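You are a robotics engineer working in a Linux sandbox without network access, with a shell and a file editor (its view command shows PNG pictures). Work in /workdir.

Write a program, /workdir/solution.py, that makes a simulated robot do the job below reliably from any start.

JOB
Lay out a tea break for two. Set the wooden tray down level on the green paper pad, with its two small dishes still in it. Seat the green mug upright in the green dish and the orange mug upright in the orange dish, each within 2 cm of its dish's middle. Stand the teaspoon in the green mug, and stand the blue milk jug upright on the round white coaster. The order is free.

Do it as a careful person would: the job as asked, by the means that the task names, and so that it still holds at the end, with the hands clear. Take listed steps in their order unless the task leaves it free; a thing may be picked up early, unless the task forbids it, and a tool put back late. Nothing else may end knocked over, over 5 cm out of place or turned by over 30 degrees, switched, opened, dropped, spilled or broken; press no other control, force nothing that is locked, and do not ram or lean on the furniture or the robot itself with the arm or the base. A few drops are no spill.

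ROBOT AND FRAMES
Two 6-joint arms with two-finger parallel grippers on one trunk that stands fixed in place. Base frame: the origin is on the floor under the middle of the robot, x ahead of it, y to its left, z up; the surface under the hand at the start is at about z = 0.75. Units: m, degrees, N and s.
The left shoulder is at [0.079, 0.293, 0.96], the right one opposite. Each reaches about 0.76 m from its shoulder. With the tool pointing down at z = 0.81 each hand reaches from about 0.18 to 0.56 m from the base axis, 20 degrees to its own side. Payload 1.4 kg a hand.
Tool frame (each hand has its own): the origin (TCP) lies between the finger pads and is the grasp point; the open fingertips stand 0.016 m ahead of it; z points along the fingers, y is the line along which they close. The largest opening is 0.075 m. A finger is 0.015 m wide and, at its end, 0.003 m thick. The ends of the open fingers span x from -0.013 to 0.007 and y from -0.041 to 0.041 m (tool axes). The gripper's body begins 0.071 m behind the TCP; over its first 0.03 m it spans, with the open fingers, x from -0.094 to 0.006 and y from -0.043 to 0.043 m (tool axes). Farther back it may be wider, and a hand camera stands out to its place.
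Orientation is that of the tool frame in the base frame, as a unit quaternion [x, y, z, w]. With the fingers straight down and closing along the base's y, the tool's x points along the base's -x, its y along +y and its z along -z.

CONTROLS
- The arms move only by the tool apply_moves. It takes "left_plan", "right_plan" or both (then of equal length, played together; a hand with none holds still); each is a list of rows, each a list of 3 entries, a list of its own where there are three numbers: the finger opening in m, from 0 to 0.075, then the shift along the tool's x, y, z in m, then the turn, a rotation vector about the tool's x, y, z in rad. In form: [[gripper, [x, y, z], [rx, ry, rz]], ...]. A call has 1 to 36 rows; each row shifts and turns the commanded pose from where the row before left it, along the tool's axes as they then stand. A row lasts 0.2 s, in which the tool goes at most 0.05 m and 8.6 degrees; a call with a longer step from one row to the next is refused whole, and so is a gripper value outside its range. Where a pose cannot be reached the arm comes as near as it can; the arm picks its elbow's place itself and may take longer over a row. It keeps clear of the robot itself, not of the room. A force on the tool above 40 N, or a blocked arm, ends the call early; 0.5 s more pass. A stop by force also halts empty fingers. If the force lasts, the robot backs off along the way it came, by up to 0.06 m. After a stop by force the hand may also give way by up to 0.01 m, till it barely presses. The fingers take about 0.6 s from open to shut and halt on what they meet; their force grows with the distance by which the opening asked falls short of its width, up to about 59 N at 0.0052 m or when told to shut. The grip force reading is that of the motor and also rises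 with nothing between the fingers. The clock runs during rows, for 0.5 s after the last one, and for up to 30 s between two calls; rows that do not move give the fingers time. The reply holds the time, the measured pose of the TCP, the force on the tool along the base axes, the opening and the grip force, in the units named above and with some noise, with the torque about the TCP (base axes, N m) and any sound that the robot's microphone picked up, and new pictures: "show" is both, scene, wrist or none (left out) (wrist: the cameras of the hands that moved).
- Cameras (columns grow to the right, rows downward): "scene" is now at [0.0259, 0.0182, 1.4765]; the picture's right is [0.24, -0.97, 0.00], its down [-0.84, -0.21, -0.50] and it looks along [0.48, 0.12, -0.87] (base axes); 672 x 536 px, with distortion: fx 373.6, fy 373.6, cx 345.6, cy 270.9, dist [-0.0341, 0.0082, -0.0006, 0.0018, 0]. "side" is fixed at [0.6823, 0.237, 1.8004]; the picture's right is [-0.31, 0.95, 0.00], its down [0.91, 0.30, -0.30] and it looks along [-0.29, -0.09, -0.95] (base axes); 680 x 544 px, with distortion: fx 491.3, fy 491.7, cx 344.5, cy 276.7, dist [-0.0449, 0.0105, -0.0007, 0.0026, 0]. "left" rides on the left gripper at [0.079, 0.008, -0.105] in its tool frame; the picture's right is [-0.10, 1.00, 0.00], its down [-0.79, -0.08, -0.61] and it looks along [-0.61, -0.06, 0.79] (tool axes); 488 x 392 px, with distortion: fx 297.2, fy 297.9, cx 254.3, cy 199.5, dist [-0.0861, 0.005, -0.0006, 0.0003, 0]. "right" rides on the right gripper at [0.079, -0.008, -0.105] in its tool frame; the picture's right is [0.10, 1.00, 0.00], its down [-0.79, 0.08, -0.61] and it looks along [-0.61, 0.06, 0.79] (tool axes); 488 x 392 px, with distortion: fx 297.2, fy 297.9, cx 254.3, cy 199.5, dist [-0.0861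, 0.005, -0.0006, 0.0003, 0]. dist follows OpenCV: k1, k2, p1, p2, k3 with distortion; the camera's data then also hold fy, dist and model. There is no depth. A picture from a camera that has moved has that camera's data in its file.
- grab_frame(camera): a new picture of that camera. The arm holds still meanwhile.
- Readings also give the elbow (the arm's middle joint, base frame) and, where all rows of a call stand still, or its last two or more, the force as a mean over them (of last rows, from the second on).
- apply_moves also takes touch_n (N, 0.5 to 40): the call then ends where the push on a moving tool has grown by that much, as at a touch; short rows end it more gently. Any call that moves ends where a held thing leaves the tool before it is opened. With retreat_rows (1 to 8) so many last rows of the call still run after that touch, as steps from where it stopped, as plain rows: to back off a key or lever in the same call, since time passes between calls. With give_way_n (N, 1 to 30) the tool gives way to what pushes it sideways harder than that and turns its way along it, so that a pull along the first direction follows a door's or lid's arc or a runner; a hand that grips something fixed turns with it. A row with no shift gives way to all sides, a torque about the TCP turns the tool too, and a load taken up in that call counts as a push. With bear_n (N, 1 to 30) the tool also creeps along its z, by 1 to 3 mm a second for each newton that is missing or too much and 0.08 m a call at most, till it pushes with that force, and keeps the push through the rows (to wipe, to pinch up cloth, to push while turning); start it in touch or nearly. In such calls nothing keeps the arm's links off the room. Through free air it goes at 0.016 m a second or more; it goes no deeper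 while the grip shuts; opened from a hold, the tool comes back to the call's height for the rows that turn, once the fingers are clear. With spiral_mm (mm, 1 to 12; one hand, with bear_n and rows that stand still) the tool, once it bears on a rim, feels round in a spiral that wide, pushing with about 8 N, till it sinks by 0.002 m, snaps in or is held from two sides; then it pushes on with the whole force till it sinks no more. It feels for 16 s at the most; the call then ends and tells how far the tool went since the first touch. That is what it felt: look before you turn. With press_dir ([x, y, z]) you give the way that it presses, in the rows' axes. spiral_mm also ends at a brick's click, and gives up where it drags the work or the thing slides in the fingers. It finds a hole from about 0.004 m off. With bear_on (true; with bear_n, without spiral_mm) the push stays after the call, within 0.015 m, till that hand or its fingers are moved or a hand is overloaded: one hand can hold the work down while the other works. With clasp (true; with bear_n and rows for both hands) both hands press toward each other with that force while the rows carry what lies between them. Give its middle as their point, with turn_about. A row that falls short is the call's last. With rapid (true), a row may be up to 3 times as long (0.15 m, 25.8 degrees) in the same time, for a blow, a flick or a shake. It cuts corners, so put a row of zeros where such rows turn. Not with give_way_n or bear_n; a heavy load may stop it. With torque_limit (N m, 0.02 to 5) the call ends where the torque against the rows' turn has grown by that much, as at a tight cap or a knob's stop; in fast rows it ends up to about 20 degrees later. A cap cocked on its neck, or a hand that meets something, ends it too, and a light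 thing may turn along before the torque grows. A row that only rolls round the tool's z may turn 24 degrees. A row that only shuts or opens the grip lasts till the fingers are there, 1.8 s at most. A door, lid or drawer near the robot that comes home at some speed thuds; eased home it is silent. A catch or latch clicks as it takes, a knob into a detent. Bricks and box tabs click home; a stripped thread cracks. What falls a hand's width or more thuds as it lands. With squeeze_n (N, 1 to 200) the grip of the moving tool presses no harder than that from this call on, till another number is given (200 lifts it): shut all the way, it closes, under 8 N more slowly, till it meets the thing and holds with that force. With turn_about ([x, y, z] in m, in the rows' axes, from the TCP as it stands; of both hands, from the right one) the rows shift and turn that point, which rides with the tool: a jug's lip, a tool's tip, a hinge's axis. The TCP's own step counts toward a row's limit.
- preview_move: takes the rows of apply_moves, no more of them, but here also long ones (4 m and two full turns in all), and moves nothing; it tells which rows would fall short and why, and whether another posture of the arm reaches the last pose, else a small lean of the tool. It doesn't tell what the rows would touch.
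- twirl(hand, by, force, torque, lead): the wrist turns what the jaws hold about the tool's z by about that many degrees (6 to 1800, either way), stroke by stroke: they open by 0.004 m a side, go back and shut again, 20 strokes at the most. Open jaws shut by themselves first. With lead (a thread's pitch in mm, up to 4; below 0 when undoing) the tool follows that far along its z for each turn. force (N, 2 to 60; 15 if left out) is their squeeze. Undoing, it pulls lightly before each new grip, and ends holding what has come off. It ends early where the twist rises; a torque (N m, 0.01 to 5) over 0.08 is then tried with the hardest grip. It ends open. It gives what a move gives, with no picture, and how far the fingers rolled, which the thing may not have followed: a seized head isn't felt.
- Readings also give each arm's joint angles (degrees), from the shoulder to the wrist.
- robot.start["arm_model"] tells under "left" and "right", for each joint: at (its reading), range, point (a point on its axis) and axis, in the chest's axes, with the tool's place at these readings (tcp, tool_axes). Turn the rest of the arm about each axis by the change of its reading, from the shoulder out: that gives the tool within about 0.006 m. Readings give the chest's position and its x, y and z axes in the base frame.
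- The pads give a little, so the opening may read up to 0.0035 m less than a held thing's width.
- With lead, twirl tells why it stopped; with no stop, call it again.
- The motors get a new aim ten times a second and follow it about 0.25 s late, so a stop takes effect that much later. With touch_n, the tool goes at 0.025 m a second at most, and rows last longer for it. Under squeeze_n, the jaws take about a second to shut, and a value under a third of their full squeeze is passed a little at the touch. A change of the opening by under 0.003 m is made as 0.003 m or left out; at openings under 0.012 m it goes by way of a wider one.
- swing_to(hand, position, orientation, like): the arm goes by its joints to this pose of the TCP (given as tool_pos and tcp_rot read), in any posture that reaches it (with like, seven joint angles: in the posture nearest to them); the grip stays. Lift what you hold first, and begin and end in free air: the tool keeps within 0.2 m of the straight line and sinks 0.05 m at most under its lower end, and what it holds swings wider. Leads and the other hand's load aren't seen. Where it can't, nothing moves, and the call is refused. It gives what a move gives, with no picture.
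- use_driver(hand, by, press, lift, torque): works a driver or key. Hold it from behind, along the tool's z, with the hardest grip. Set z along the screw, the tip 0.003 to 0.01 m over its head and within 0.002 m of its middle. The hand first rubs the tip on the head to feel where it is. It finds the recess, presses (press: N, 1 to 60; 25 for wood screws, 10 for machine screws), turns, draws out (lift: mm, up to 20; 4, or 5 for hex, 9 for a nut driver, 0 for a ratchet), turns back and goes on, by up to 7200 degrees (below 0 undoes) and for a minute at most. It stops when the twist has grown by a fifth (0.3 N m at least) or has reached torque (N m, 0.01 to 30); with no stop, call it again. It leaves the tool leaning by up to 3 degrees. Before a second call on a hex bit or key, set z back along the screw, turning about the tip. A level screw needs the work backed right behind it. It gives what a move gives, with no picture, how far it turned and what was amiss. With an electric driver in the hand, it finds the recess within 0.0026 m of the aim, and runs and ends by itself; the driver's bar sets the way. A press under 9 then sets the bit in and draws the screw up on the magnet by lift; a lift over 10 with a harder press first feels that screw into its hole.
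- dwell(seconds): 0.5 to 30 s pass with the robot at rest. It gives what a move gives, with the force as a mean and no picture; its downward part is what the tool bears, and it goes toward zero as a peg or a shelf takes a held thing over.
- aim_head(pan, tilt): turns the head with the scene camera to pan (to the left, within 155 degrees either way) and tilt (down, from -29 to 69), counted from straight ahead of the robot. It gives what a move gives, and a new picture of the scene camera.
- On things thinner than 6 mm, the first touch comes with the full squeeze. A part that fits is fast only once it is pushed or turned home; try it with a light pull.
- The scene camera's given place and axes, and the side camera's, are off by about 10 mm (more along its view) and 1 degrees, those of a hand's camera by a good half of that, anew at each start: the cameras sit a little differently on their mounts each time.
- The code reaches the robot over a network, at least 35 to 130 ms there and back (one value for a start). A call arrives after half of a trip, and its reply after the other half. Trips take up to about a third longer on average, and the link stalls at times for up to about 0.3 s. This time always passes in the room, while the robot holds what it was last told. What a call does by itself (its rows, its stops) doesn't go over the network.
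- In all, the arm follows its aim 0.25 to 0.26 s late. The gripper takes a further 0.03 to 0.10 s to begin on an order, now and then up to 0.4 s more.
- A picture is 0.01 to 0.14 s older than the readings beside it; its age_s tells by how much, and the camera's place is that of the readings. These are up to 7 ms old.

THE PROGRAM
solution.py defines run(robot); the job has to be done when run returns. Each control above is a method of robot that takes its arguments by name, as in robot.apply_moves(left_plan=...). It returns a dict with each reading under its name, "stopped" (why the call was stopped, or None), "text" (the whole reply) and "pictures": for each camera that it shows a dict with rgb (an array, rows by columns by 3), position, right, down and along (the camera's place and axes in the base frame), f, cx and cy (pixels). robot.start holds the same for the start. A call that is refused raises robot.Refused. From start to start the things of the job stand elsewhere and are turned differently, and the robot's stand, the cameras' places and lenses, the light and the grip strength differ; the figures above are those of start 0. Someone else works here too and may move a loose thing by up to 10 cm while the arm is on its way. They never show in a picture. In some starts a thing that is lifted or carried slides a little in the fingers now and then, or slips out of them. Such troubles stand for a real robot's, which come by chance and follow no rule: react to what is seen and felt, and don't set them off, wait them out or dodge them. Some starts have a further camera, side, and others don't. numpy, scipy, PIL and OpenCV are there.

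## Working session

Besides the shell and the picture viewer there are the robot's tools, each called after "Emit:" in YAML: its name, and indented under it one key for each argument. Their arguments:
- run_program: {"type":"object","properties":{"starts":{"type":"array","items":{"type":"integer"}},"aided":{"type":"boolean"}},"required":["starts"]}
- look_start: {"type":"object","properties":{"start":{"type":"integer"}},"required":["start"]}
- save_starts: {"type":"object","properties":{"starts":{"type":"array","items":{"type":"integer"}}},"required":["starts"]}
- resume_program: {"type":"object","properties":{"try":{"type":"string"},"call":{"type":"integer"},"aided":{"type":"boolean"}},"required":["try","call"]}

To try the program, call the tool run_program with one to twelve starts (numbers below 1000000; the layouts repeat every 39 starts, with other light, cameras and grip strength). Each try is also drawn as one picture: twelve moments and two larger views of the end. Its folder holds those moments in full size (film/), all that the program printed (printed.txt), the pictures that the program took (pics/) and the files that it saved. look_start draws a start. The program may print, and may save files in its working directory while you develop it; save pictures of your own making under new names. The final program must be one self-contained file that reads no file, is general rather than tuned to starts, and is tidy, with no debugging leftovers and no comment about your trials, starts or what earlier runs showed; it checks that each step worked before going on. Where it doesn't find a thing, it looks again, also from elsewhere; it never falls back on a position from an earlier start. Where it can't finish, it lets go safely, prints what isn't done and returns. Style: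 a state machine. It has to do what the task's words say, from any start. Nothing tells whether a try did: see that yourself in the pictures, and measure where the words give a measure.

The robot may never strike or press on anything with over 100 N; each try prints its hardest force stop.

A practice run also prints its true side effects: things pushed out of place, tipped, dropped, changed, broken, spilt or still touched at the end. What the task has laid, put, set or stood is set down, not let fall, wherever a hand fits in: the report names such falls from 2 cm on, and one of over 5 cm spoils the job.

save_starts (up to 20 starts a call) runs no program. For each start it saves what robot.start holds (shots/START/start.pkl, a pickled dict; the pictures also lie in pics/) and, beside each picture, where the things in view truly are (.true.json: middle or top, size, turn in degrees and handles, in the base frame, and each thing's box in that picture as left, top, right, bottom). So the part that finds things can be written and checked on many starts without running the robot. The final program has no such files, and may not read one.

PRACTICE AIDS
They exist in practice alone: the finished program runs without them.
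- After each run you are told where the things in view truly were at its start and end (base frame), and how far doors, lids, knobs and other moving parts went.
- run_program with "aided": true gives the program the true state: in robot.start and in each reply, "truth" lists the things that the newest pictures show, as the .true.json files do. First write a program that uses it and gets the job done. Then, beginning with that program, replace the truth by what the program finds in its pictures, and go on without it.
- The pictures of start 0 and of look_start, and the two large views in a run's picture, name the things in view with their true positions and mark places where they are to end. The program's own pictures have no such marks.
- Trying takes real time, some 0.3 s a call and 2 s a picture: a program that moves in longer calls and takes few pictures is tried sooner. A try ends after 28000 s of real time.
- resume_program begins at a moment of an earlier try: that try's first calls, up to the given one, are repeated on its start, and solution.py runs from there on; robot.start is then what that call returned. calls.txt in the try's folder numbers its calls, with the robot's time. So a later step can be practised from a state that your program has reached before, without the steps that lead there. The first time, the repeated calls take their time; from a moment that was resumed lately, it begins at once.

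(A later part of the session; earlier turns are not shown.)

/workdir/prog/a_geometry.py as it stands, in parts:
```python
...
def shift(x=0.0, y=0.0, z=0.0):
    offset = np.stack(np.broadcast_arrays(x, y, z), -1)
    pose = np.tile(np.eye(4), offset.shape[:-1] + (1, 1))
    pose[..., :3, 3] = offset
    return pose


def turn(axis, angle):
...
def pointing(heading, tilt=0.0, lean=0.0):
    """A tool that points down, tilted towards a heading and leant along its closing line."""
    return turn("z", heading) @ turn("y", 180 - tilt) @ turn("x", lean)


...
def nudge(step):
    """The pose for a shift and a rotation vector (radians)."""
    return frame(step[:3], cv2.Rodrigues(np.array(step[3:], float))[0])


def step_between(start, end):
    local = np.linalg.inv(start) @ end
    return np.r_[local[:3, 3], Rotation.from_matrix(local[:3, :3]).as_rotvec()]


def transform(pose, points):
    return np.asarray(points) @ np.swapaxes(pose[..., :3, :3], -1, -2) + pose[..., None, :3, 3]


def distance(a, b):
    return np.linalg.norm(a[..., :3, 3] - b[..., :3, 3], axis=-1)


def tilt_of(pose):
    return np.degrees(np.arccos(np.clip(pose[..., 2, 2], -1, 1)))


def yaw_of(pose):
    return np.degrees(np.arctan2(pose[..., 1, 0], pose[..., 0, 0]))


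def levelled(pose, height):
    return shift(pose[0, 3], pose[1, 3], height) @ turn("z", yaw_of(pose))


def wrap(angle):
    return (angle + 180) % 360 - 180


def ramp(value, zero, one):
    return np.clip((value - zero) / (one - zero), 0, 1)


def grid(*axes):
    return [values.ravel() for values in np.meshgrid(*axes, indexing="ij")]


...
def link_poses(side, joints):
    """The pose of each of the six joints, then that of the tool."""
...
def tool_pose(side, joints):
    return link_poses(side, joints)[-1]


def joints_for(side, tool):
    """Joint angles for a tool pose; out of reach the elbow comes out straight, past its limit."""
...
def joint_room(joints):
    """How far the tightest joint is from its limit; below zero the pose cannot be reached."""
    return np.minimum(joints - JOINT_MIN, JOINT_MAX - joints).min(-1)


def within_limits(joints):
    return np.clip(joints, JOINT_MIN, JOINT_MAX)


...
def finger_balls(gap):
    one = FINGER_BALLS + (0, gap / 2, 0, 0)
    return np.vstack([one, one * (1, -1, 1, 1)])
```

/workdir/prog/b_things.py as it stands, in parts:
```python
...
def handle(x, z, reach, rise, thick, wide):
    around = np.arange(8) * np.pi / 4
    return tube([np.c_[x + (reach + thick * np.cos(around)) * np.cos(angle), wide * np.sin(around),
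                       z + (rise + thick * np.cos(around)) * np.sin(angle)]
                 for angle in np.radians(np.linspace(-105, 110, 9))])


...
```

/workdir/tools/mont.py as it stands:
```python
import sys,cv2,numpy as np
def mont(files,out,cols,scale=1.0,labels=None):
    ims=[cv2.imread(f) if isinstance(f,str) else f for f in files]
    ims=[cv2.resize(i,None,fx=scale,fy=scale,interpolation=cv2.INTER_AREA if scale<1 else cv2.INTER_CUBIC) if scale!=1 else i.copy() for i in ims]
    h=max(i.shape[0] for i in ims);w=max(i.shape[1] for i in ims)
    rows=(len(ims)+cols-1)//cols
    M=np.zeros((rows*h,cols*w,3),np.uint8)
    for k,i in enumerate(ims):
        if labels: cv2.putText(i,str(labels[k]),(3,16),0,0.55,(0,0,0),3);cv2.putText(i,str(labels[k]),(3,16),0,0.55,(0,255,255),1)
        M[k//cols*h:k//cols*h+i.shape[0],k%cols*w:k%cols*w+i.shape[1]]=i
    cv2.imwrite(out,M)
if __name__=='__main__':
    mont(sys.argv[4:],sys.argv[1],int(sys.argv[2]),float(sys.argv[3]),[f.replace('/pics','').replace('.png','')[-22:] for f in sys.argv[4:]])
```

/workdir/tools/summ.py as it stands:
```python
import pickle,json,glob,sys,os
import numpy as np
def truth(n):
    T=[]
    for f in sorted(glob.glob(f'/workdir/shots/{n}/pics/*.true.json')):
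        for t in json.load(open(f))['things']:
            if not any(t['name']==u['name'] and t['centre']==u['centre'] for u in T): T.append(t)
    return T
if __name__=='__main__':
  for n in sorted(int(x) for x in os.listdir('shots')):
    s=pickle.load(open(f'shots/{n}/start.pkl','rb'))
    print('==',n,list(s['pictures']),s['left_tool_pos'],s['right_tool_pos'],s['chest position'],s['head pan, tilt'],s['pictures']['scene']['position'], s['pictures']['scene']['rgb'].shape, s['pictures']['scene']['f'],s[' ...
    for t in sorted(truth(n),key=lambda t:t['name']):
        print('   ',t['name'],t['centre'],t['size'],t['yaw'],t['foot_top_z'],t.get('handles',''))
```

```bash
cd /workdir/prog && cat > d_planner.py <<'E'
# ---------------------------------------------------------------- planning

ROBOT_PLATE = (shift(-0.1, 0, TABLE), [(0, 0.26, 0.45, 0, 0, 0.145)])
PARKED = {side: joints_for(side, shift(0.25, 0.52 * sign, 1.02) @ pointing(45 * sign, 10))
          for side, sign in zip(SIDES, (1, -1))}


@dataclass
class Grip:
    """How a kind of thing is taken."""
    opening: float   # of the fingers on the way in and out
    holding: tuple   # the openings that mean it is held
    lift: float      # how far it is raised at either end of its way


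GRIPS = {"tray": Grip(0.036, (0.002, 0.016), 0.025), "green mug": Grip(0.04, (0.001, 0.016), 0.04),
         "orange mug": Grip(0.04, (0.001, 0.016), 0.04), "jug": Grip(OPEN, (0.045, 0.07), 0.025),
         "spoon": Grip(0.034, (0.0008, 0.032), 0.04)}


@dataclass
class Plan:
    name: str
    side: str
    grasp: np.ndarray   # the tool in the thing's frame as the fingers shut
    hold: np.ndarray    # the same once the thing has settled between them
    goal: np.ndarray    # where the thing is to end
    final: bool         # if not, the goal is a spot from which it is easier to take
    cost: float


def tray_grasps():
    """Pinches of a long wall at its middle. A leaning pinch reaches farther, but only serves to draw the tray nearer."""
    wall, along, heading, tilt, lean = grid((0, 180), (-0.012, 0, 0.012), (-90, 90), np.arange(-10, 56, 5), np.arange(0, 26, 2))
    tips = turn("z", wall) @ shift(-0.082, along, TRAY_FLOOR + 0.006)
    hold = pointing(heading, tilt) @ shift(z=-0.016)
    cost = 0.2 * lean + 0.6 * (lean > 0) + 40 * abs(along) + (tilt / 45) ** 2
    return tips @ turn("y", -lean) @ hold, tips @ hold, cost


def mug_grasps():
    """Pinches of the rim, away from the handle."""
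    around, heading, tilt = grid(np.arange(45, 316, 15), (-90, 90), np.arange(-10, 51, 10))
    grasp = turn("z", around) @ shift(MUG_RADIUS - 0.002, 0, MUG_HEIGHT - 0.007) @ pointing(heading, tilt) @ shift(0.004)
    return grasp, grasp, (tilt / 30) ** 2 + 0.4 * (abs(wrap(around)) < 60)


def jug_grasps():
    """Grasps across the neck, between spout and handle."""
    off, end, tilt = grid(np.arange(-50, 51, 10), (0, 180), np.arange(20, 81, 5))
    grasp = shift(z=0.085) @ pointing(end + off, tilt) @ shift(0.003, 0, 0.002)
    cost = 1.2 * (off / 50) ** 4 + ((tilt - 55) / 35) ** 2
    return grasp, grasp, cost


def spoon_grasps():
    """Fingertip pinches across the stem. Only square ones near its end will do for standing it in the mug."""
    along, heading, skew, tilt, lean = grid((-0.048, -0.038, -0.015, 0.012), (0, 180), (-40, -20, 0, 20, 40),
                                            np.arange(-40, 51, 10), (-30, -20, -10, 0, 10, 20, 30))
    tips = transform(pointing(0, tilt, lean), [(x, y, 0) for x in (0.0054, -0.008) for y in (-0.006, 0.006)])
    seat = shift(along, 0, 0.001 - tips[..., 2].min(1))
    hold = pointing(heading, tilt, lean) @ shift(z=-0.016)
    cost = (skew / 30) ** 2 + (lean / 18) ** 2 + 0.6 * (tilt / 45) ** 2 + 0.2 * (along == -0.038)
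    return seat @ turn("z", skew) @ hold, seat @ hold, cost


GRASPS = {"tray": tray_grasps(), "green mug": mug_grasps(), "orange mug": mug_grasps(), "jug": jug_grasps(),
          "spoon": spoon_grasps()}


def nearest_solid(points, radii, obstacles):
    """The least distance from each set of balls to the obstacles."""
    least = np.full(points.shape[:-2], 1.0)
    for pose, solids in obstacles:
        x, y, z = np.moveaxis((points - pose[:3, 3]) @ pose[:3, :3], -1, 0)
        for middle, half_x, half_y, rounding, bottom, top in solids:
            dx, dy = abs(x - middle) - half_x, abs(y) - half_y
            flat = np.hypot(np.maximum(dx, 0), np.maximum(dy, 0)) + np.minimum(np.maximum(dx, dy), 0) - rounding
            tall = np.maximum(z - top, bottom - z)
            gap = np.hypot(np.maximum(flat, 0), np.maximum(tall, 0)) + np.minimum(np.maximum(flat, tall), 0)
            least = np.minimum(least, (gap - radii).min(-1))
    return least


def placed_balls(*sets):
    points = np.concatenate([transform(pose, balls[:, :3]) for pose, balls in sets], -2)
    return points, np.concatenate([balls[:, 3] for _, balls in sets])


def standoff(side, tool, back=0.075, up=0.03):
    """The reachable pose nearest to one behind and above a grasp."""
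    return tool_pose(side, within_limits(joints_for(side, shift(z=up) @ tool @ shift(z=-back))))


def line(side, start, end, by_joints=False):
    """Joint angles along a straight way of the tool, or of the joints."""
    first, last = (within_limits(joints_for(side, pose)) for pose in (start, end))
    count = 2 + int(max(distance(start, end) / 0.015, abs(last - first).max() / 4))
    if by_joints:
        return np.linspace(first, last, count)
    step = step_between(start, end)
    return within_limits(joints_for(side, np.array([start @ nudge(step * t) for t in np.linspace(0, 1, count)])))


class Planner:
    def __init__(self, scene):
        self.scene = scene

    def obstacles(self, *without):
        names = [name for name in self.scene.known() if name not in without and self.scene.parent[name] not in without]
        return [(self.scene.pose(name), SHAPES[name].solids) for name in names] + [ROBOT_PLATE]

    def clearance(self, side, joints, gap, target=None, carried=False):
        """The room round the arm and its fingers; the fingers may touch the target, and nothing minds it if it is carried."""
        links = link_poses(side, joints)
        others = self.obstacles(target) if target else self.obstacles()
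        points, radii = placed_balls((links[-1], PALM_BALLS), *[(links[i], balls) for i, balls in LINK_BALLS.items()])
        room = np.minimum(nearest_solid(points, radii, others if carried else self.obstacles()),
                          (points[..., 2] - radii).min(-1) - TABLE)
        return np.minimum(room, nearest_solid(*placed_balls((links[-1], finger_balls(gap))), others))

    def thing_clearance(self, name, poses, *without):
        return nearest_solid(*placed_balls((poses, SKINS[name])), self.obstacles(name, *without))

    def station_cost(self, side, name, tools, carried):
        """How awkward it is to take or leave a thing with these tool poses; infinite if it cannot be done."""
        grip, flat = GRIPS[name], tools.reshape(-1, 4, 4)
        joints = joints_for(side, flat)
        room = np.minimum(joint_room(joints), joint_room(joints_for(side, shift(z=grip.lift) @ flat)) + 3)
        cost = np.full(len(flat), np.inf)
        usable = np.flatnonzero(room > 0)
        for part in np.array_split(usable, 1 + len(usable) // 2000):
            behind = joints_for(side, standoff(side, flat[part], 0.05, 0.01))
            clear = np.minimum(self.clearance(side, joints[part], grip.opening, name, carried),
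                               self.clearance(side, behind, grip.opening, name, carried))
            cost[part] = np.where(clear > 0.002, 2 * np.exp(-room[part] / 10) + 4 * np.exp(-clear / 0.01), np.inf)
        return cost.reshape(tools.shape[:-2])

    def goals(self, name):
        """The poses in which a thing may end, and what each costs."""
        pose = self.scene.pose
        if name == "tray":
            quarter, skew, along = grid((0, 90, 180, 270), (-20, -10, 0, 10, 20), (-0.03, -0.015, 0, 0.015, 0.03))
            goals = levelled(pose("pad"), TABLE + PAD_HEIGHT) @ shift(0, along) @ turn("z", quarter + skew)
            swing = wrap(yaw_of(goals) - yaw_of(pose("tray")))
            cost = (swing / 50) ** 2 + (skew / 12) ** 2 + (along / 0.03) ** 2 + 0.5 * (skew != 0)
            return goals, cost + self.crowding(name, goals, "pad")
        if name in DISHES:
            dish = pose(DISHES[name])
            goals = levelled(dish, dish[2, 3] + DISH_SEAT) @ turn("z", np.arange(0, 360, 10))
            other = next(pose(dish) for mug, dish in DISHES.items() if mug != name)
            handle_gap = distance(goals @ shift(0.07, 0, -DISH_SEAT), other) - MUG_RADIUS
            return goals, 4 * np.exp(-(handle_gap - 0.01) / 0.015) + self.crowding(name, goals, "tray", "pad", *DISHES)
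        if name == "jug":
            off, towards, yaw = grid((0, 0.006, 0.012, 0.018), (150, 180, 210), np.arange(0, 360, 6))
            coaster = pose("coaster")
            goals = shift(*coaster[:2, 3], TABLE + COASTER_HEIGHT) @ turn("z", towards) @ shift(off) @ turn("z", yaw)
            return goals, (off / 0.01) ** 2 + self.crowding(name, goals, "coaster")
        towards, lean, roll = grid(np.arange(0, 360, 30), (0, 10, 20, 28), np.arange(0, 360, 15))
        once = (lean > 0) | (towards == 0)
        towards, lean, roll = towards[once], lean[once], roll[once]
        mug = pose("green mug")
        goals = (shift(*mug[:3, 3]) @ turn("z", towards) @ shift(-0.036 * np.tan(np.radians(lean)), 0, MUG_FLOOR)
                 @ turn("y", lean) @ turn("z", roll) @ turn("y", 90) @ shift(-SPOON_TIP, 0, -0.009))
        return goals, (lean / 20) ** 4

    def crowding(self, name, poses, *without):
        clear = self.thing_clearance(name, poses, *without)
        return np.where(clear > 0, 3 * np.exp(-np.maximum(clear, 0) / 0.008), np.inf)

    def finishing_costs(self, side, name, holds, goals, goal_costs):
        """For each hold, the best of the goals and its cost."""
        usable = np.flatnonzero(np.isfinite(goal_costs))
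        if not len(usable) or not len(holds):
            return np.zeros(len(holds), int), np.full(len(holds), np.inf)
        costs = self.station_cost(side, name, goals[usable] @ holds[:, None], True) + goal_costs[usable]
        return usable[costs.argmin(1)], costs.min(1)

    def sound_grasps(self, name):
        """Which grasps will do for the thing's final move."""
        grasps, holds, costs = GRASPS[name]
        if name != "spoon":
            return np.full(len(grasps), True)
        return (holds[:, 0, 3] < -0.02) & (abs(grasps[:, 0, 1]) < 0.01) & (abs(holds[:, 2, 1]) < 0.2) & (
            transform(holds, [(0, 0, 0.016)])[:, 0, 0] < -0.03)

    def best_plan(self, name, sides, goals, goal_costs, allowed, final):
        grasps, holds, costs = (values[allowed] for values in GRASPS[name])
        best = None
        for side in sides:
            taking = costs + self.station_cost(side, name, self.scene.pose(name) @ grasps, False)
            short = [i for i in np.argsort(taking)[:90] if np.isfinite(taking[i])]
            goal, leaving = self.finishing_costs(side, name, holds[short], goals, goal_costs)
            total = taking[short] + leaving
            if short and total.min() < (best.cost if best else np.inf):
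                i = total.argmin()
                best = Plan(name, side, grasps[short[i]], holds[short[i]], goals[goal[i]], final, total[i])
        return best

    def free_spots(self, name):
        """Poses on the bare table, and the cost of finishing the thing's move from each."""
        x, y, yaw = grid(np.arange(0.3, 0.61, 0.06), np.arange(-0.5, 0.51, 0.07), np.arange(0, 360, 30))
        spots = shift(x, y, TABLE) @ turn("z", yaw)
        away = distance(spots, self.scene.pose(name))
        spots, away = spots[away < 0.4], away[away < 0.4]
        free = self.thing_clearance(name, spots) > 0.03
        spots, away = spots[free], away[free]
        grasps, holds, costs = (values[self.sound_grasps(name)] for values in GRASPS[name])
        onward = np.full(len(spots), np.inf)
        for side in SIDES:
            total = costs + self.finishing_costs(side, name, holds, *self.goals(name))[1]
            short = [i for i in np.argsort(total)[:12] if np.isfinite(total[i])]
            if short and len(spots):
                taking = self.station_cost(side, name, spots[:, None] @ grasps[short], True)
                onward = np.minimum(onward, (taking + total[short]).min(1))
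        onward += 3 * away
        best = np.argsort(onward)[:150]
        return spots[best], onward[best]

    def plan(self, name, sides=SIDES):
        """The best way to move a thing to its goal, by way of a free spot if the direct way is poor."""
        direct = self.best_plan(name, sides, *self.goals(name), self.sound_grasps(name), True)
        if name == "tray" or direct and direct.cost < 4.5:
            return direct
        staged = self.best_plan(name, sides, *self.free_spots(name), slice(None), False)
        return staged if staged and (not direct or staged.cost + 1.5 < direct.cost) else direct

    def route(self, side, start, end, gap, carried=None):
        """Joint angles from one tool pose to another, as low as is clear."""
        best = (-np.inf, None)
        for rise in (0, 0.02, 0.04, 0.07, 0.1, 0.14, 0.2):
            top = max(start[2, 3], end[2, 3]) + rise
            corners = [shift(z=top - pose[2, 3]) @ pose for pose in (start, end)]
            for corners in ([corners] if rise else [[start, end], corners]):
                for by_joints in (False, True):
                    way = np.vstack([line(side, start, corners[0]), line(side, *corners, by_joints), line(side, corners[1], end)])
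                    if abs(np.diff(way, axis=0)).max() > 12:
                        continue
                    tools = tool_pose(side, way)
                    clear = self.clearance(side, way, gap, carried, bool(carried))
                    if carried:
                        poses = tools @ self.scene.in_hand(carried)
                        floor = transform(poses, SKINS[carried][:, :3])[..., 2].min(1) - TABLE
                        clear = np.minimum(clear, np.minimum(floor, self.thing_clearance(carried, poses)))
                    from_ends = np.minimum(distance(tools, start), distance(tools, end))
                    wanted = np.minimum(min(clear[0], clear[-1]) - 0.003 + 0.3 * from_ends, 0.015 if carried else 0.035)
                    margin = (clear - wanted).min()
                    if margin >= 0:
                        return way
                    best = max(best, (margin, way), key=lambda entry: entry[0])
        return best[1]


E
cat > /workdir/tools/dev.py <<'E'
import sys,pickle,json,glob,os,time
sys.path[:0]=['/workdir/tools']
import numpy as np,cv2
from mont import mont
from summ import truth
np.set_printoptions(precision=4,suppress=True,linewidth=200)
def load(*parts):
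    import types
    m=types.ModuleType('sol'); sys.modules['sol']=m
    for f in sorted(glob.glob('/workdir/prog/*.py')):
        if os.path.basename(f)[0] in ''.join(parts): exec(compile(open(f).read(),f,'exec'),m.__dict__)
    return m
def true_poses(S,T,prev=None):
    """truth list -> {name: pose}; mugs and dishes are told apart by side (or by nearness to prev)."""
    out={}; tr=[t for t in T if 'tray' in t['name']]; ty=tr[0]['yaw']+90 if tr else 0
    for keys,nm,off,dy in ((('green mug','orange mug'),'mug',.0187,0),(('green dish','orange dish'),'dish',0,90),(('jug',),'jug',.0185,0),(('pad',),'pad',0,0),(('tray',),'tray',0,90),(('coaster',),'coaster',0,0),(('spoon',),'teaspoon',0,0)):
        c=sorted([t for t in T if nm in t['name']],key=lambda t:-(S.turn('z',-ty)[:3,:3]@t['centre'])[1])
        P=[S.shift(*t['centre'][:2],t['foot_top_z'][0])@S.turn('z',t['yaw']+dy)@S.shift(-off) for t in c]
        if prev and len(keys)==2:
            if len(P)==1: keys=[min(keys,key=lambda k:S.distance(prev[k],P[0]))]
            elif len(P)==2 and sum(S.distance(prev[k],p) for k,p in zip(keys,P))>sum(S.distance(prev[k],p) for k,p in zip(keys,P[::-1])): P=P[::-1]
        out.update(zip(keys,P))
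    return out
E
cat > /workdir/tools/testplan.py <<'E'
from dev import *
S=load('abd')
class Fake:
    def __init__(s,W):
        s.W=W; s.parent={k:None for k in W}; s.parent['green dish']=s.parent['orange dish']='tray'
    def known(s): return list(s.W)
    def pose(s,n): return s.W[n]
    def move(s,n,T):
        for k in s.W:
            if s.parent[k]==n: s.W[k]=T@np.linalg.inv(s.W[n])@s.W[k]
        s.W[n]=T
def ang(T):
    return 'tilt%3.0f lean%3.0f'%(180-S.tilt_of(T),np.degrees(np.arcsin(T[2,1])))
for n in (map(int,sys.argv[1:]) if sys.argv[1:] else range(39)):
    sc=Fake(true_poses(S,truth(n))); P=S.Planner(sc); out=[]; t0=time.time()
    for name in ('tray','green mug','orange mug','jug','spoon'):
        for k in range(3):
            p=P.plan(name)
            if p is None: out.append(name+' NONE'); break
            a=sc.pose(name)@p.grasp; b=p.goal@p.hold
            out.append('%s%s %s %.1f %d/%d>%d'%(name[:3],'' if p.final else '*',p.side[0],p.cost,round(180-S.tilt_of(a)),round(np.degrees(np.arcsin(a[2,1]))),round(180-S.tilt_of(b))))
            sc.move(name,p.goal)
            if p.final: break
    print(n,' | '.join(out),'%.0fs'%(time.time()-t0),flush=True)
E
cd /workdir && python3 tools/testplan.py
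```

```text
0 tra l 6.4 30/0>30 | gre l 0.2 10/0>10 | ora r 0.5 10/0>10 | jug l 0.2 55/0>55 | spo r 4.1 10/0>90 1s
1 tra l 7.5 30/0>30 | gre l 0.3 10/0>10 | ora r 0.4 10/0>10 | jug l 0.6 55/0>55 | spo r 1.3 30/0>55 1s
2 tra r 2.5 15/0>15 | gre l 0.3 10/0>10 | ora r 0.2 0/0>0 | jug l 0.7 55/0>55 | spo* r 1.1 10/0>10 | spo r 0.8 10/0>70 2s
3 tra r 6.9 43/-16>40 | gre l 0.4 10/0>10 | ora r 0.3 10/0>10 | jug l 6.6 75/0>75 | spo r 1.0 30/0>51 1s
4 tra r 1.6 0/0>0 | gre r 0.6 20/0>20 | ora r 0.2 0/0>0 | jug l 0.5 55/0>55 | spo r 1.1 30/0>50 1s
5 tray NONE | gre* l 3.1 0/0>0 | gre* l 3.0 0/0>0 | gre* l 3.0 0/0>0 | orange mug NONE | jug l 1.0 65/0>65 | spo* r 1.6 30/0>30 | spo r 0.4 10/0>80 3s
6 tra l 3.5 15/0>15 | gre l 0.2 0/0>0 | ora l 0.3 10/0>10 | jug l 0.5 65/0>65 | spo* r 1.3 30/0>30 | spo r 0.5 10/0>80 2s
7 tra r 5.3 45/-6>45 | gre l 0.3 10/0>10 | ora r 0.4 10/0>10 | jug l 0.8 65/0>65 | spo* r 1.5 30/0>30 | spo r 0.6 0/0>80 2s
8 tra l 2.0 10/0>10 | gre l 0.2 10/0>10 | ora r 0.3 0/0>0 | jug l 0.2 50/0>50 | spo* r 1.4 30/0>30 | spo r 0.6 0/0>80 3s
9 tra r 2.0 20/0>20 | gre r 0.7 20/0>20 | ora r 0.2 0/0>0 | jug r 1.1 70/0>70 | spo r 0.7 10/0>70 1s
10 tra r 6.8 38/-16>35 | gre l 0.3 10/0>10 | ora r 0.3 10/0>10 | jug l 0.2 50/0>50 | spo r 0.9 30/0>60 1s
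11 tra l 4.6 0/0>0 | gre l 0.2 0/0>0 | ora l 0.2 0/0>0 | jug l 0.3 50/0>50 | spo* r 2.1 40/0>40 | spo r 0.6 0/0>80 3s
12 tra r 4.0 0/0>0 | gre r 0.4 10/0>10 | ora r 0.2 0/0>0 | jug l 0.2 45/0>45 | spo* r 1.4 10/10>10 | spo r 0.7 20/0>70 3s
13 tra l 4.3 35/0>35 | gre l 0.3 10/0>10 | ora r 0.4 10/0>10 | jug l 0.2 50/0>50 | spo* r 2.0 31/9>31 | spo r 0.6 0/0>80 3s
14 tra r 4.5 35/-6>35 | gre l 0.3 0/0>0 | ora r 0.3 10/0>10 | jug l 0.6 55/0>55 | spo r 0.9 30/0>50 1s
15 tra r 2.6 30/0>30 | gre l 0.4 10/0>10 | ora r 0.2 10/0>10 | jug l 0.2 50/0>50 | spo r 1.0 10/10>80 2s
16 tray NONE | gre r 3.1 50/0>50 | ora* r 3.2 0/0>0 | ora* r 3.1 0/0>0 | ora* r 3.1 0/0>0 | jug l 0.3 60/0>60 | spo* r 2.1 31/-9>31 | spo r 0.7 20/0>70 3s
17 tra r 7.0 46/-10>45 | gre l 0.3 10/0>10 | ora r 0.6 20/0>20 | jug l 0.4 50/0>50 | spo* r 1.8 31/-9>31 | spo r 0.6 10/0>80 2s
18 tra l 4.8 45/0>45 | gre l 0.3 10/0>10 | ora r 0.2 10/0>10 | jug l 0.3 50/0>50 | spo r 0.9 30/0>60 1s
19 tra l 3.1 40/0>40 | gre l 0.3 10/0>10 | ora r 0.4 10/0>10 | jug l 0.3 50/0>50 | spo* r 1.6 20/0>20 | spo r 0.7 0/0>80 2s
20 tra r 1.7 0/0>0 | gre l 0.4 10/0>10 | ora r 0.2 0/0>0 | jug l 0.3 50/0>50 | spo r 0.9 30/0>50 1s
21 tra r 6.8 30/0>30 | gre l 0.3 0/0>0 | ora r 0.3 0/0>0 | jug l 0.3 55/0>55 | spo* r 2.2 31/9>31 | spo r 0.6 10/0>80 2s
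22 tra l 2.6 30/0>30 | gre l 0.2 10/0>10 | ora r 0.5 10/0>10 | jug l 0.2 50/0>50 | spo r 3.0 20/0>90 1s
23 tra r 2.3 25/0>25 | gre l 0.3 10/0>10 | ora r 0.2 0/0>0 | jug l 0.3 60/0>60 | spo* r 1.5 30/0>30 | spo r 0.6 0/0>80 2s
24 tra r 2.0 0/0>0 | gre r 0.4 10/0>10 | ora r 0.2 0/0>0 | jug l 0.3 55/0>55 | spo r 1.1 30/0>50 2s
25 tra r 4.2 0/0>0 | gre l 0.2 0/0>0 | ora r 0.2 0/0>0 | jug l 0.5 60/0>60 | spo r 1.1 30/0>50 1s
26 tra r 2.6 35/0>35 | gre l 0.3 10/0>10 | ora r 0.5 10/0>10 | jug l 1.3 65/0>65 | spo r 1.1 30/0>60 1s
27 tra r 11.0 34/-24>25 | gre l 0.6 20/0>20 | ora r 0.5 10/0>10 | jug l 0.4 60/0>60 | spoon NONE 1s
28 tra l 2.1 20/0>20 | gre l 0.2 0/0>0 | ora r 0.2 0/0>0 | jug l 0.3 60/0>60 | spo* r 1.8 22/9>22 | spo r 0.8 0/0>80 2s
29 tra r 4.2 0/0>0 | gre l 0.4 10/0>10 | ora r 0.2 0/0>0 | jug l 0.2 45/0>45 | spo r 0.8 30/0>60 2s
30 tra r 2.7 0/0>0 | gre r 0.3 10/0>10 | ora r 0.2 0/0>0 | jug r 0.5 55/0>55 | spo* r 1.0 0/0>0 | spo r 0.8 30/0>60 2s
31 tra r 3.1 5/0>5 | gre l 0.2 0/0>0 | ora r 0.2 0/0>0 | jug l 0.2 45/0>45 | spo r 2.5 10/0>80 1s
32 tra r 3.4 40/0>40 | gre l 0.2 0/0>0 | ora r 0.2 0/0>0 | jug l 0.3 45/0>45 | spo r 0.9 30/0>50 1s
33 tray NONE | gre r 2.8 40/0>40 | ora* r 3.1 0/0>0 | ora* r 3.1 0/0>0 | ora* r 3.1 0/0>0 | jug l 1.7 65/0>65 | spo* r 1.3 20/0>20 | spo r 0.9 10/10>90 2s
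34 tra r 2.4 10/0>10 | gre r 0.2 10/0>10 | ora r 0.2 0/0>0 | jug r 0.9 65/0>65 | spo r 0.8 20/0>60 1s
35 tra r 3.1 10/0>10 | gre l 0.2 0/0>0 | ora r 0.2 0/0>0 | jug l 0.7 60/0>60 | spo r 1.5 30/0>50 1s
36 tra r 4.8 13/8>10 | gre l 1.9 10/0>10 | ora r 0.3 10/0>10 | jug l 0.3 50/0>50 | spo* r 2.2 30/0>30 | spo r 0.6 0/0>80 2s
37 tra r 3.3 40/0>40 | gre l 0.3 10/0>10 | ora r 0.2 0/0>0 | jug NONE | spo r 0.9 30/0>60 1s
38 tra r 2.8 35/0>35 | gre l 0.3 0/0>0 | ora r 0.2 10/0>10 | jug l 0.2 50/0>50 | spo* r 2.7 31/-9>31 | spo r 0.7 0/0>80 2s
```

```bash
cd /workdir && cat > /tmp/t.py <<'E'
import sys; sys.argv=['x','37']
exec(open('/workdir/tools/testplan.py').read())
print(sc.pose('coaster')[:3,3], sc.pose('jug')[:3,3])
g,c=P.goals('jug'); G,H,C=S.GRASPS['jug']
q=S.joints_for('left',g@H[:,None]); r=S.joint_room(q); i=np.unravel_index(r.argmax(),r.shape); print(r.max(),q[i],ang(H[i[0]]),g[i[1]][:3,3])
print(P.clearance('left',q[i][None],.075,'jug',True), np.isfinite(c).sum())
print(P.station_cost('left','jug',(g@H[:,None]),True).min())
# spoon in 27
sc=Fake(true_poses(S,truth(27))); P=S.Planner(sc)
sp=sc.pose('spoon'); print(sp[:3,3],S.yaw_of(sp))
for al in (-.015,.012,.03,.048,.06):
    az,tilt,lean=S.grid(np.arange(0,360,5),np.arange(-50,60,2),np.arange(-60,61,5))
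    tips=S.transform(S.pointing(0,tilt,lean),[(x,y,0) for x in (.0054,-.008) for y in (-.006,.006)])
    T=sp@S.shift(al,0,.001-tips[...,2].min(1))@S.pointing(az,tilt,lean)@S.shift(z=-.016)
    q=S.joints_for('right',T); r=S.joint_room(q); ok=r>0
    cl=np.full(len(r),-1.); cl[ok]=P.clearance('right',q[ok],.034,'spoon')
    ok&=cl>.004
    print(al,ok.sum(), [(a,t,l) for a,t,l in zip(az[ok].tolist(),tilt[ok].tolist(),lean[ok].tolist())][::max(1,ok.sum()//12)])
E
python3 /tmp/t.py
```

```text
Traceback (most recent call last):
  File "/tmp/t.py", line 2, in <module>
    exec(open('/workdir/tools/testplan.py').read())
    ~~~~^^^^^^^^^^^^^^^^^^^^^^^^^^^^^^^^^^^^^^^^^^^
  File "<string>", line 1, in <module>
ModuleNotFoundError: No module named 'dev'
```

```bash
cd /workdir && cp /tmp/t.py tools/t.py && python3 tools/t.py
```

```text
37 tra r 3.3 40/0>40 | gre l 0.3 10/0>10 | ora r 0.2 0/0>0 | jug NONE | spo r 0.9 30/0>60 1s
[0.824 0.209 0.75 ] [0.569  0.1908 0.75  ]
18.241456692910923 [ -7.2022  82.8698  37.2415 -20.1091  -1.184   -0.2088] tilt 80 lean  0 [0.806 0.209 0.755]
[0.0066] 720
1.502653259470551
[ 0.801 -0.271  0.75 ] 131.0
-0.015 212 [(110, -8, -60), (120, -8, -55), (125, -2, -60), (130, 8, -60), (135, 16, -60), (140, 24, -60), (310, 24, 60), (320, 16, 60), (325, 10, 60), (330, 4, 60), (335, -6, 60), (340, -6, 55), (345, -2, 60)]
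0.012 846 [(0, 0, 60), (120, -2, -50), (130, -8, -60), (135, 16, -55), (150, 2, -60), (160, 26, -60), (305, 30, 60), (315, 28, 55), (325, -2, 55), (330, 10, 60), (335, 22, 60), (345, -12, 55), (355, 0, 55)]
0.03 1336 [(0, -2, 60), (120, 6, -55), (130, 2, -60), (140, 4, -50), (150, 24, -50), (165, 30, -50), (300, 22, 60), (315, 8, 50), (325, -12, 55), (330, 14, 50), (335, 32, 55), (345, -2, 60), (355, 14, 60)]
0.048 1898 [(0, -4, 60), (120, 16, -55), (130, 18, -55), (145, -12, -55), (155, 12, -55), (165, 38, -40), (270, 48, 25), (305, 16, 50), (315, 38, 45), (330, -2, 45), (335, 28, 60), (345, 4, 50), (355, 28, 60)]
0.06 2304 [(0, -4, 60), (125, -20, -40), (135, -12, -55), (145, 4, -45), (155, 26, -50), (170, 12, -55), (190, 34, -50), (295, 28, 45), (310, 30, 60), (325, 20, 45), (335, 22, 45), (345, 4, 50)]
```

```bash
cd /workdir && python3 - <<'E'
import re
p='prog/d_planner.py'; s=open(p).read()
s=s.replace("""        others = self.obstacles(target) if target else self.obstacles()
        points, radii = placed_balls((links[-1], PALM_BALLS), *[(links[i], balls) for i, balls in LINK_BALLS.items()])
        room = np.minimum(nearest_solid(points, radii, others if carried else self.obstacles()),
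                          (points[..., 2] - radii).min(-1) - TABLE)
        return np.minimum(room, nearest_solid(*placed_balls((links[-1], finger_balls(gap))), others))
""","""        points, radii = placed_balls((links[-1], PALM_BALLS), *[(links[i], balls) for i, balls in LINK_BALLS.items()])
        room = np.minimum(nearest_solid(points, radii, self.obstacles(target) if carried else self.obstacles()),
                          (points[..., 2] - radii).min(-1) - TABLE)
        beside = self.obstacles(target, "pad", "coaster") if target else self.obstacles()
        return np.minimum(room, nearest_solid(*placed_balls((links[-1], finger_balls(gap))), beside))
""")
s=s.replace("shift(z=0.085) @ pointing(end + off, tilt)","shift(z=0.085 + 0.008 * ramp(tilt, 60, 80)) @ pointing(end + off, tilt)")
s=s.replace("TRAY_FLOOR + 0.006","TRAY_FLOOR + 0.007")
open(p,'w').write(s)
E
cat > tools/t.py <<'E'
import sys; sys.argv=['x','37','3']
exec(open('/workdir/tools/testplan.py').read())
for n in range(39):
    W=true_poses(S,truth(n)); out=[]
    for drop in ((),('green mug',),('orange mug',),('green mug','orange mug')):
        sc=Fake({k:v for k,v in W.items() if k not in drop}); P=S.Planner(sc); p=P.plan('tray')
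        if p is None: out.append('None'); continue
        a=sc.pose('tray')@p.grasp; b=p.goal@p.hold
        way=S.line(p.side,S.shift(z=.02)@sc.pose('tray')@p.hold,S.shift(z=.02)@b)
        cl=P.clearance(p.side,way,.006,'tray',True).min()
        out.append('%s %.1f tilt%d lean%d cl%d'%(p.side[0],p.cost,round(180-S.tilt_of(b)),round(abs(np.degrees(np.arcsin(a[2,1])))),cl*1000))
    print(n,' | '.join(out))
E
python3 tools/t.py
```

```text
37 tra r 1.6 40/0>40 | gre l 0.3 10/0>10 | ora r 0.2 0/0>0 | jug l 5.4 75/0>75 | spo r 0.9 30/0>60 2s
3 tra r 5.3 43/-16>40 | gre l 0.4 10/0>10 | ora r 0.3 10/0>10 | jug l 5.4 80/0>80 | spo r 1.0 30/0>51 1s
0 l 1.0 tilt35 lean0 cl70 | l 1.0 tilt35 lean0 cl70 | l 1.0 tilt35 lean0 cl70 | l 1.0 tilt35 lean0 cl70
1 l 1.1 tilt40 lean0 cl46 | l 1.1 tilt40 lean0 cl60 | l 1.1 tilt40 lean0 cl46 | l 1.1 tilt40 lean0 cl60
2 r 0.3 tilt20 lean0 cl53 | r 0.3 tilt20 lean0 cl53 | r 0.3 tilt20 lean0 cl53 | r 0.3 tilt20 lean0 cl53
3 r 5.3 tilt40 lean16 cl32 | r 5.3 tilt40 lean16 cl32 | r 5.3 tilt40 lean16 cl32 | r 5.3 tilt40 lean16 cl32
4 r 0.2 tilt5 lean0 cl61 | r 0.2 tilt5 lean0 cl61 | r 0.2 tilt5 lean0 cl61 | r 0.2 tilt5 lean0 cl61
5 r 4.2 tilt45 lean8 cl-45 | l 4.0 tilt40 lean10 cl34 | r 3.9 tilt40 lean10 cl34 | r 3.8 tilt40 lean10 cl34
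6 l 0.5 tilt15 lean0 cl71 | l 0.5 tilt15 lean0 cl103 | l 0.5 tilt15 lean0 cl71 | l 0.5 tilt15 lean0 cl103
7 r 3.7 tilt40 lean8 cl35 | r 3.7 tilt40 lean8 cl35 | r 3.7 tilt40 lean8 cl35 | r 3.7 tilt40 lean8 cl35
8 l 0.4 tilt15 lean0 cl57 | l 0.4 tilt15 lean0 cl57 | l 0.4 tilt15 lean0 cl57 | l 0.4 tilt15 lean0 cl57
9 r 0.2 tilt0 lean0 cl61 | r 0.2 tilt0 lean0 cl61 | r 0.1 tilt0 lean0 cl63 | r 0.1 tilt0 lean0 cl63
10 r 5.3 tilt35 lean16 cl40 | r 5.3 tilt35 lean16 cl40 | r 5.2 tilt35 lean16 cl44 | r 5.2 tilt35 lean16 cl44
11 l 0.7 tilt10 lean0 cl36 | l 0.7 tilt10 lean0 cl36 | l 0.5 tilt5 lean0 cl37 | l 0.5 tilt5 lean0 cl37
12 r 0.2 tilt5 lean0 cl68 | r 0.2 tilt5 lean0 cl68 | r 0.2 tilt5 lean0 cl68 | r 0.2 tilt5 lean0 cl68
13 l 1.0 tilt35 lean0 cl50 | l 1.0 tilt35 lean0 cl50 | l 1.0 tilt35 lean0 cl50 | l 1.0 tilt35 lean0 cl50
14 r 2.9 tilt35 lean6 cl-20 | r 2.9 tilt35 lean6 cl-20 | r 2.9 tilt35 lean6 cl49 | r 2.9 tilt35 lean6 cl49
15 r 0.7 tilt30 lean0 cl81 | r 0.7 tilt30 lean0 cl81 | r 0.7 tilt30 lean0 cl81 | r 0.7 tilt30 lean0 cl81
16 r 1.5 tilt40 lean0 cl-27 | r 1.5 tilt40 lean0 cl-27 | r 1.4 tilt40 lean0 cl60 | r 1.4 tilt40 lean0 cl60
17 r 4.4 tilt40 lean12 cl33 | r 4.4 tilt40 lean12 cl33 | r 4.4 tilt40 lean12 cl33 | r 4.4 tilt40 lean12 cl33
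18 l 1.5 tilt40 lean0 cl59 | l 1.5 tilt40 lean0 cl59 | l 1.5 tilt40 lean0 cl59 | l 1.5 tilt40 lean0 cl59
19 l 1.5 tilt40 lean0 cl38 | l 1.5 tilt40 lean0 cl54 | l 1.5 tilt40 lean0 cl38 | l 1.5 tilt40 lean0 cl54
20 r 1.0 tilt0 lean0 cl16 | r 0.9 tilt5 lean0 cl18 | r 1.0 tilt0 lean0 cl16 | r 0.9 tilt5 lean0 cl18
21 r 1.9 tilt35 lean0 cl10 | r 1.9 tilt35 lean0 cl10 | r 1.1 tilt40 lean0 cl60 | r 1.1 tilt40 lean0 cl60
22 l 0.9 tilt30 lean0 cl80 | l 0.9 tilt30 lean0 cl80 | l 0.9 tilt30 lean0 cl80 | l 0.9 tilt30 lean0 cl80
23 r 0.7 tilt30 lean0 cl81 | r 0.7 tilt30 lean0 cl81 | r 0.7 tilt30 lean0 cl81 | r 0.7 tilt30 lean0 cl81
24 r 0.3 tilt5 lean0 cl59 | r 0.3 tilt5 lean0 cl59 | r 0.3 tilt5 lean0 cl59 | r 0.3 tilt5 lean0 cl59
25 r 0.2 tilt5 lean0 cl36 | r 0.2 tilt5 lean0 cl36 | r 0.2 tilt5 lean0 cl36 | r 0.2 tilt5 lean0 cl36
26 r 0.9 tilt35 lean0 cl49 | r 0.9 tilt35 lean0 cl49 | r 0.9 tilt35 lean0 cl72 | r 0.9 tilt35 lean0 cl72
27 r 7.8 tilt35 lean22 cl-3 | r 7.8 tilt35 lean22 cl-3 | r 6.1 tilt35 lean22 cl41 | r 6.1 tilt35 lean22 cl41
28 l 0.4 tilt20 lean0 cl57 | l 0.4 tilt20 lean0 cl57 | l 0.4 tilt20 lean0 cl57 | l 0.4 tilt20 lean0 cl57
29 r 0.2 tilt5 lean0 cl86 | r 0.2 tilt5 lean0 cl86 | r 0.2 tilt5 lean0 cl86 | r 0.2 tilt5 lean0 cl86
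30 r 1.4 tilt10 lean0 cl85 | r 1.4 tilt10 lean0 cl85 | r 1.4 tilt10 lean0 cl110 | r 1.4 tilt10 lean0 cl114
31 r 0.2 tilt10 lean0 cl45 | r 0.2 tilt10 lean0 cl45 | r 0.2 tilt10 lean0 cl45 | r 0.2 tilt10 lean0 cl45
32 r 2.0 tilt0 lean0 cl17 | r 2.0 tilt0 lean0 cl17 | r 1.3 tilt40 lean0 cl60 | r 1.3 tilt40 lean0 cl60
33 r 2.9 tilt10 lean8 cl67 | r 2.9 tilt10 lean8 cl67 | r 2.9 tilt10 lean8 cl67 | r 2.9 tilt10 lean8 cl67
34 r 1.0 tilt15 lean0 cl109 | r 1.0 tilt15 lean0 cl109 | r 1.0 tilt15 lean0 cl109 | r 1.0 tilt15 lean0 cl109
35 r 3.1 tilt10 lean0 cl4 | r 3.1 tilt10 lean0 cl4 | r 3.1 tilt10 lean0 cl4 | r 3.1 tilt10 lean0 cl4
36 r 3.1 tilt10 lean8 cl69 | r 3.1 tilt10 lean8 cl69 | r 3.1 tilt10 lean8 cl69 | r 3.1 tilt10 lean8 cl69
37 r 1.6 tilt40 lean0 cl54 | r 1.6 tilt40 lean0 cl54 | r 1.6 tilt40 lean0 cl54 | r 1.6 tilt40 lean0 cl54
38 r 1.2 tilt35 lean0 cl71 | r 1.2 tilt35 lean0 cl71 | r 1.2 tilt35 lean0 cl71 | r 1.2 tilt35 lean0 cl71
```

```bash
cd /workdir/prog && python3 - <<'E'
p='d_planner.py'; s=open(p).read()
s=s.replace("""            total = taking[short] + leaving
""","""            total = taking[short] + leaving
            if name == "tray":
                total += [self.low_way_cost(side, name, holds[i], goals[j]) for i, j in zip(short, goal)]
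""")
s=s.replace("""    def sound_grasps(""","""    def low_way_cost(self, side, name, hold, goal):
        \"\"\"How tight the straight way is for a thing that is kept just above the table.\"\"\"
        start = self.scene.pose(name)
        step = step_between(start, goal)
        poses = shift(z=GRIPS[name].lift) @ np.array([start @ nudge(step * t) for t in np.linspace(0.15, 0.9, 6)])
        clear = min(self.clearance(side, within_limits(joints_for(side, poses @ hold)), 0.01, name, True).min(),
                    self.thing_clearance(name, poses, "pad").min())
        return min(4 * np.exp(-clear / 0.015), 8.0)

    def sound_grasps(""")
s=s.replace("""    def __init__(self, scene):
        self.scene = scene

    def obstacles(self, *without):
        names = [name for name in self.scene.known() if name not in without and self.scene.parent[name] not in without]
""","""    def __init__(self, scene, ignored=()):
        self.scene, self.ignored = scene, ignored

    def obstacles(self, *without):
        without = without + self.ignored
        names = [name for name in self.scene.known() if name not in without and self.scene.parent[name] not in without]
""")
s=s.replace("""    def free_spots(self, name):
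        \"\"\"Poses on the bare table, and the cost of finishing the thing's move from each.\"\"\"
        x, y, yaw = grid(np.arange(0.3, 0.61, 0.06), np.arange(-0.5, 0.51, 0.07), np.arange(0, 360, 30))
        spots = shift(x, y, TABLE) @ turn("z", yaw)
        away = distance(spots, self.scene.pose(name))
        spots, away = spots[away < 0.4], away[away < 0.4]
        free = self.thing_clearance(name, spots) > 0.03
        spots, away = spots[free], away[free]
        grasps,""","""    def free_spots(self, name):
        \"\"\"Poses on the bare table near a thing, and the cost of getting there.\"\"\"
        x, y, yaw = grid(np.arange(0.32, 0.63, 0.06), np.arange(-0.56, 0.57, 0.07), np.arange(0, 360, 30))
        spots = shift(x, y, TABLE) @ turn("z", yaw)
        spots = spots[distance(spots, self.scene.pose(name)) < 0.4]
        spots = spots[self.thing_clearance(name, spots) > 0.03]
        return spots, 3 * distance(spots, self.scene.pose(name))

    def handy_spots(self, name):
        \"\"\"Free spots, with the cost of finishing the thing's move from each.\"\"\"
        spots, away = self.free_spots(name)
        grasps,""")
s=s.replace("""        onward += 3 * away
""","""        onward += away
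""")
s=s.replace("""        if name == "tray" or direct and direct.cost < 4.5:
            return direct
        staged = self.best_plan(name, sides, *self.free_spots(name), slice(None), False)
        return staged if staged and (not direct or staged.cost + 1.5 < direct.cost) else direct
""","""        if name == "tray":
            return self.make_room(direct) or direct
        if cost_of(direct) < 4.5:
            return direct
        staged = self.best_plan(name, sides, *self.handy_spots(name), slice(None), False)
        return staged if cost_of(staged) + 1.5 < cost_of(direct) else direct

    def make_room(self, direct):
        \"\"\"A plan that sets a thing aside if it stands in the tray's way.\"\"\"
        for names in [(name,) for name in GRIPS if name != "tray"] + [tuple(DISHES)]:
            if cost_of(direct) < 3.5 or not set(names) <= set(self.scene.known()):
                continue
            without = Planner(self.scene, names)
            if cost_of(without.best_plan("tray", SIDES, *without.goals("tray"), slice(None), True)) + 3 < cost_of(direct):
                spots, costs = self.free_spots(names[0])
                lane = np.minimum(*(distance(spots, self.scene.pose(end)) for end in ("tray", "pad")))
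                plan = self.best_plan(names[0], SIDES, spots, np.where(lane > 0.3, costs, np.inf), slice(None), False)
                if plan:
                    return plan
        return None
""")
s=s.replace("if short and total.min() < (best.cost if best else np.inf):","if short and total.min() < cost_of(best):")
s=s.replace('''def tray_grasps():''','''def cost_of(plan):
    return plan.cost if plan else np.inf


def tray_grasps():''')
open(p,'w').write(s)
p='../tools/testplan.py'; s=open(p).read()
s=s.replace("a=sc.pose(name)@p.grasp","a=sc.pose(p.name)@p.grasp").replace("(name[:3],''","(p.name[:3],''").replace("sc.move(name,p.goal)","sc.move(p.name,p.goal)")
open(p,'w').write(s)
E
cd .. && python3 tools/testplan.py 5 14 16 21 27 35 33 3
```

```text
5 tra l 6.1 37/12>35 | gre l 0.3 0/0>0 | ora r 0.6 20/0>20 | jug l 0.8 70/0>70 | spo* r 1.6 30/0>30 | spo r 0.5 10/0>80 5s
14 tra r 4.1 19/-12>15 | gre l 0.3 0/0>0 | ora r 0.3 10/0>10 | jug l 0.6 55/0>55 | spo r 0.9 30/0>50 3s
16 tra l 4.4 23/12>20 | gre l 0.3 0/0>0 | ora r 0.4 10/0>10 | jug l 0.3 60/0>60 | spo* r 2.1 31/-9>31 | spo r 0.8 20/0>70 5s
21 tra r 2.9 21/-6>20 | gre l 0.3 0/0>0 | ora r 0.3 0/0>0 | jug l 0.3 55/0>55 | spo* r 2.3 31/9>31 | spo r 0.6 20/0>70 3s
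27 tra r 8.8 34/-24>25 | gre l 0.6 20/0>20 | ora r 0.5 10/0>10 | jug l 0.4 60/0>60 | spoon NONE 2s
35 tra r 3.6 10/0>10 | gre l 0.2 0/0>0 | ora r 0.2 0/0>0 | jug l 0.7 60/0>60 | spo r 1.5 30/0>50 4s
33 tra r 3.1 13/8>10 | gre r 0.6 10/0>10 | ora r 0.3 10/0>10 | jug l 1.4 65/0>65 | spo* r 1.2 20/0>20 | spo r 0.5 10/0>80 2s
3 tra r 5.5 39/-18>35 | gre l 0.4 10/0>10 | ora r 0.3 10/0>10 | jug l 5.4 80/0>80 | spo r 1.0 30/0>51 4s
```

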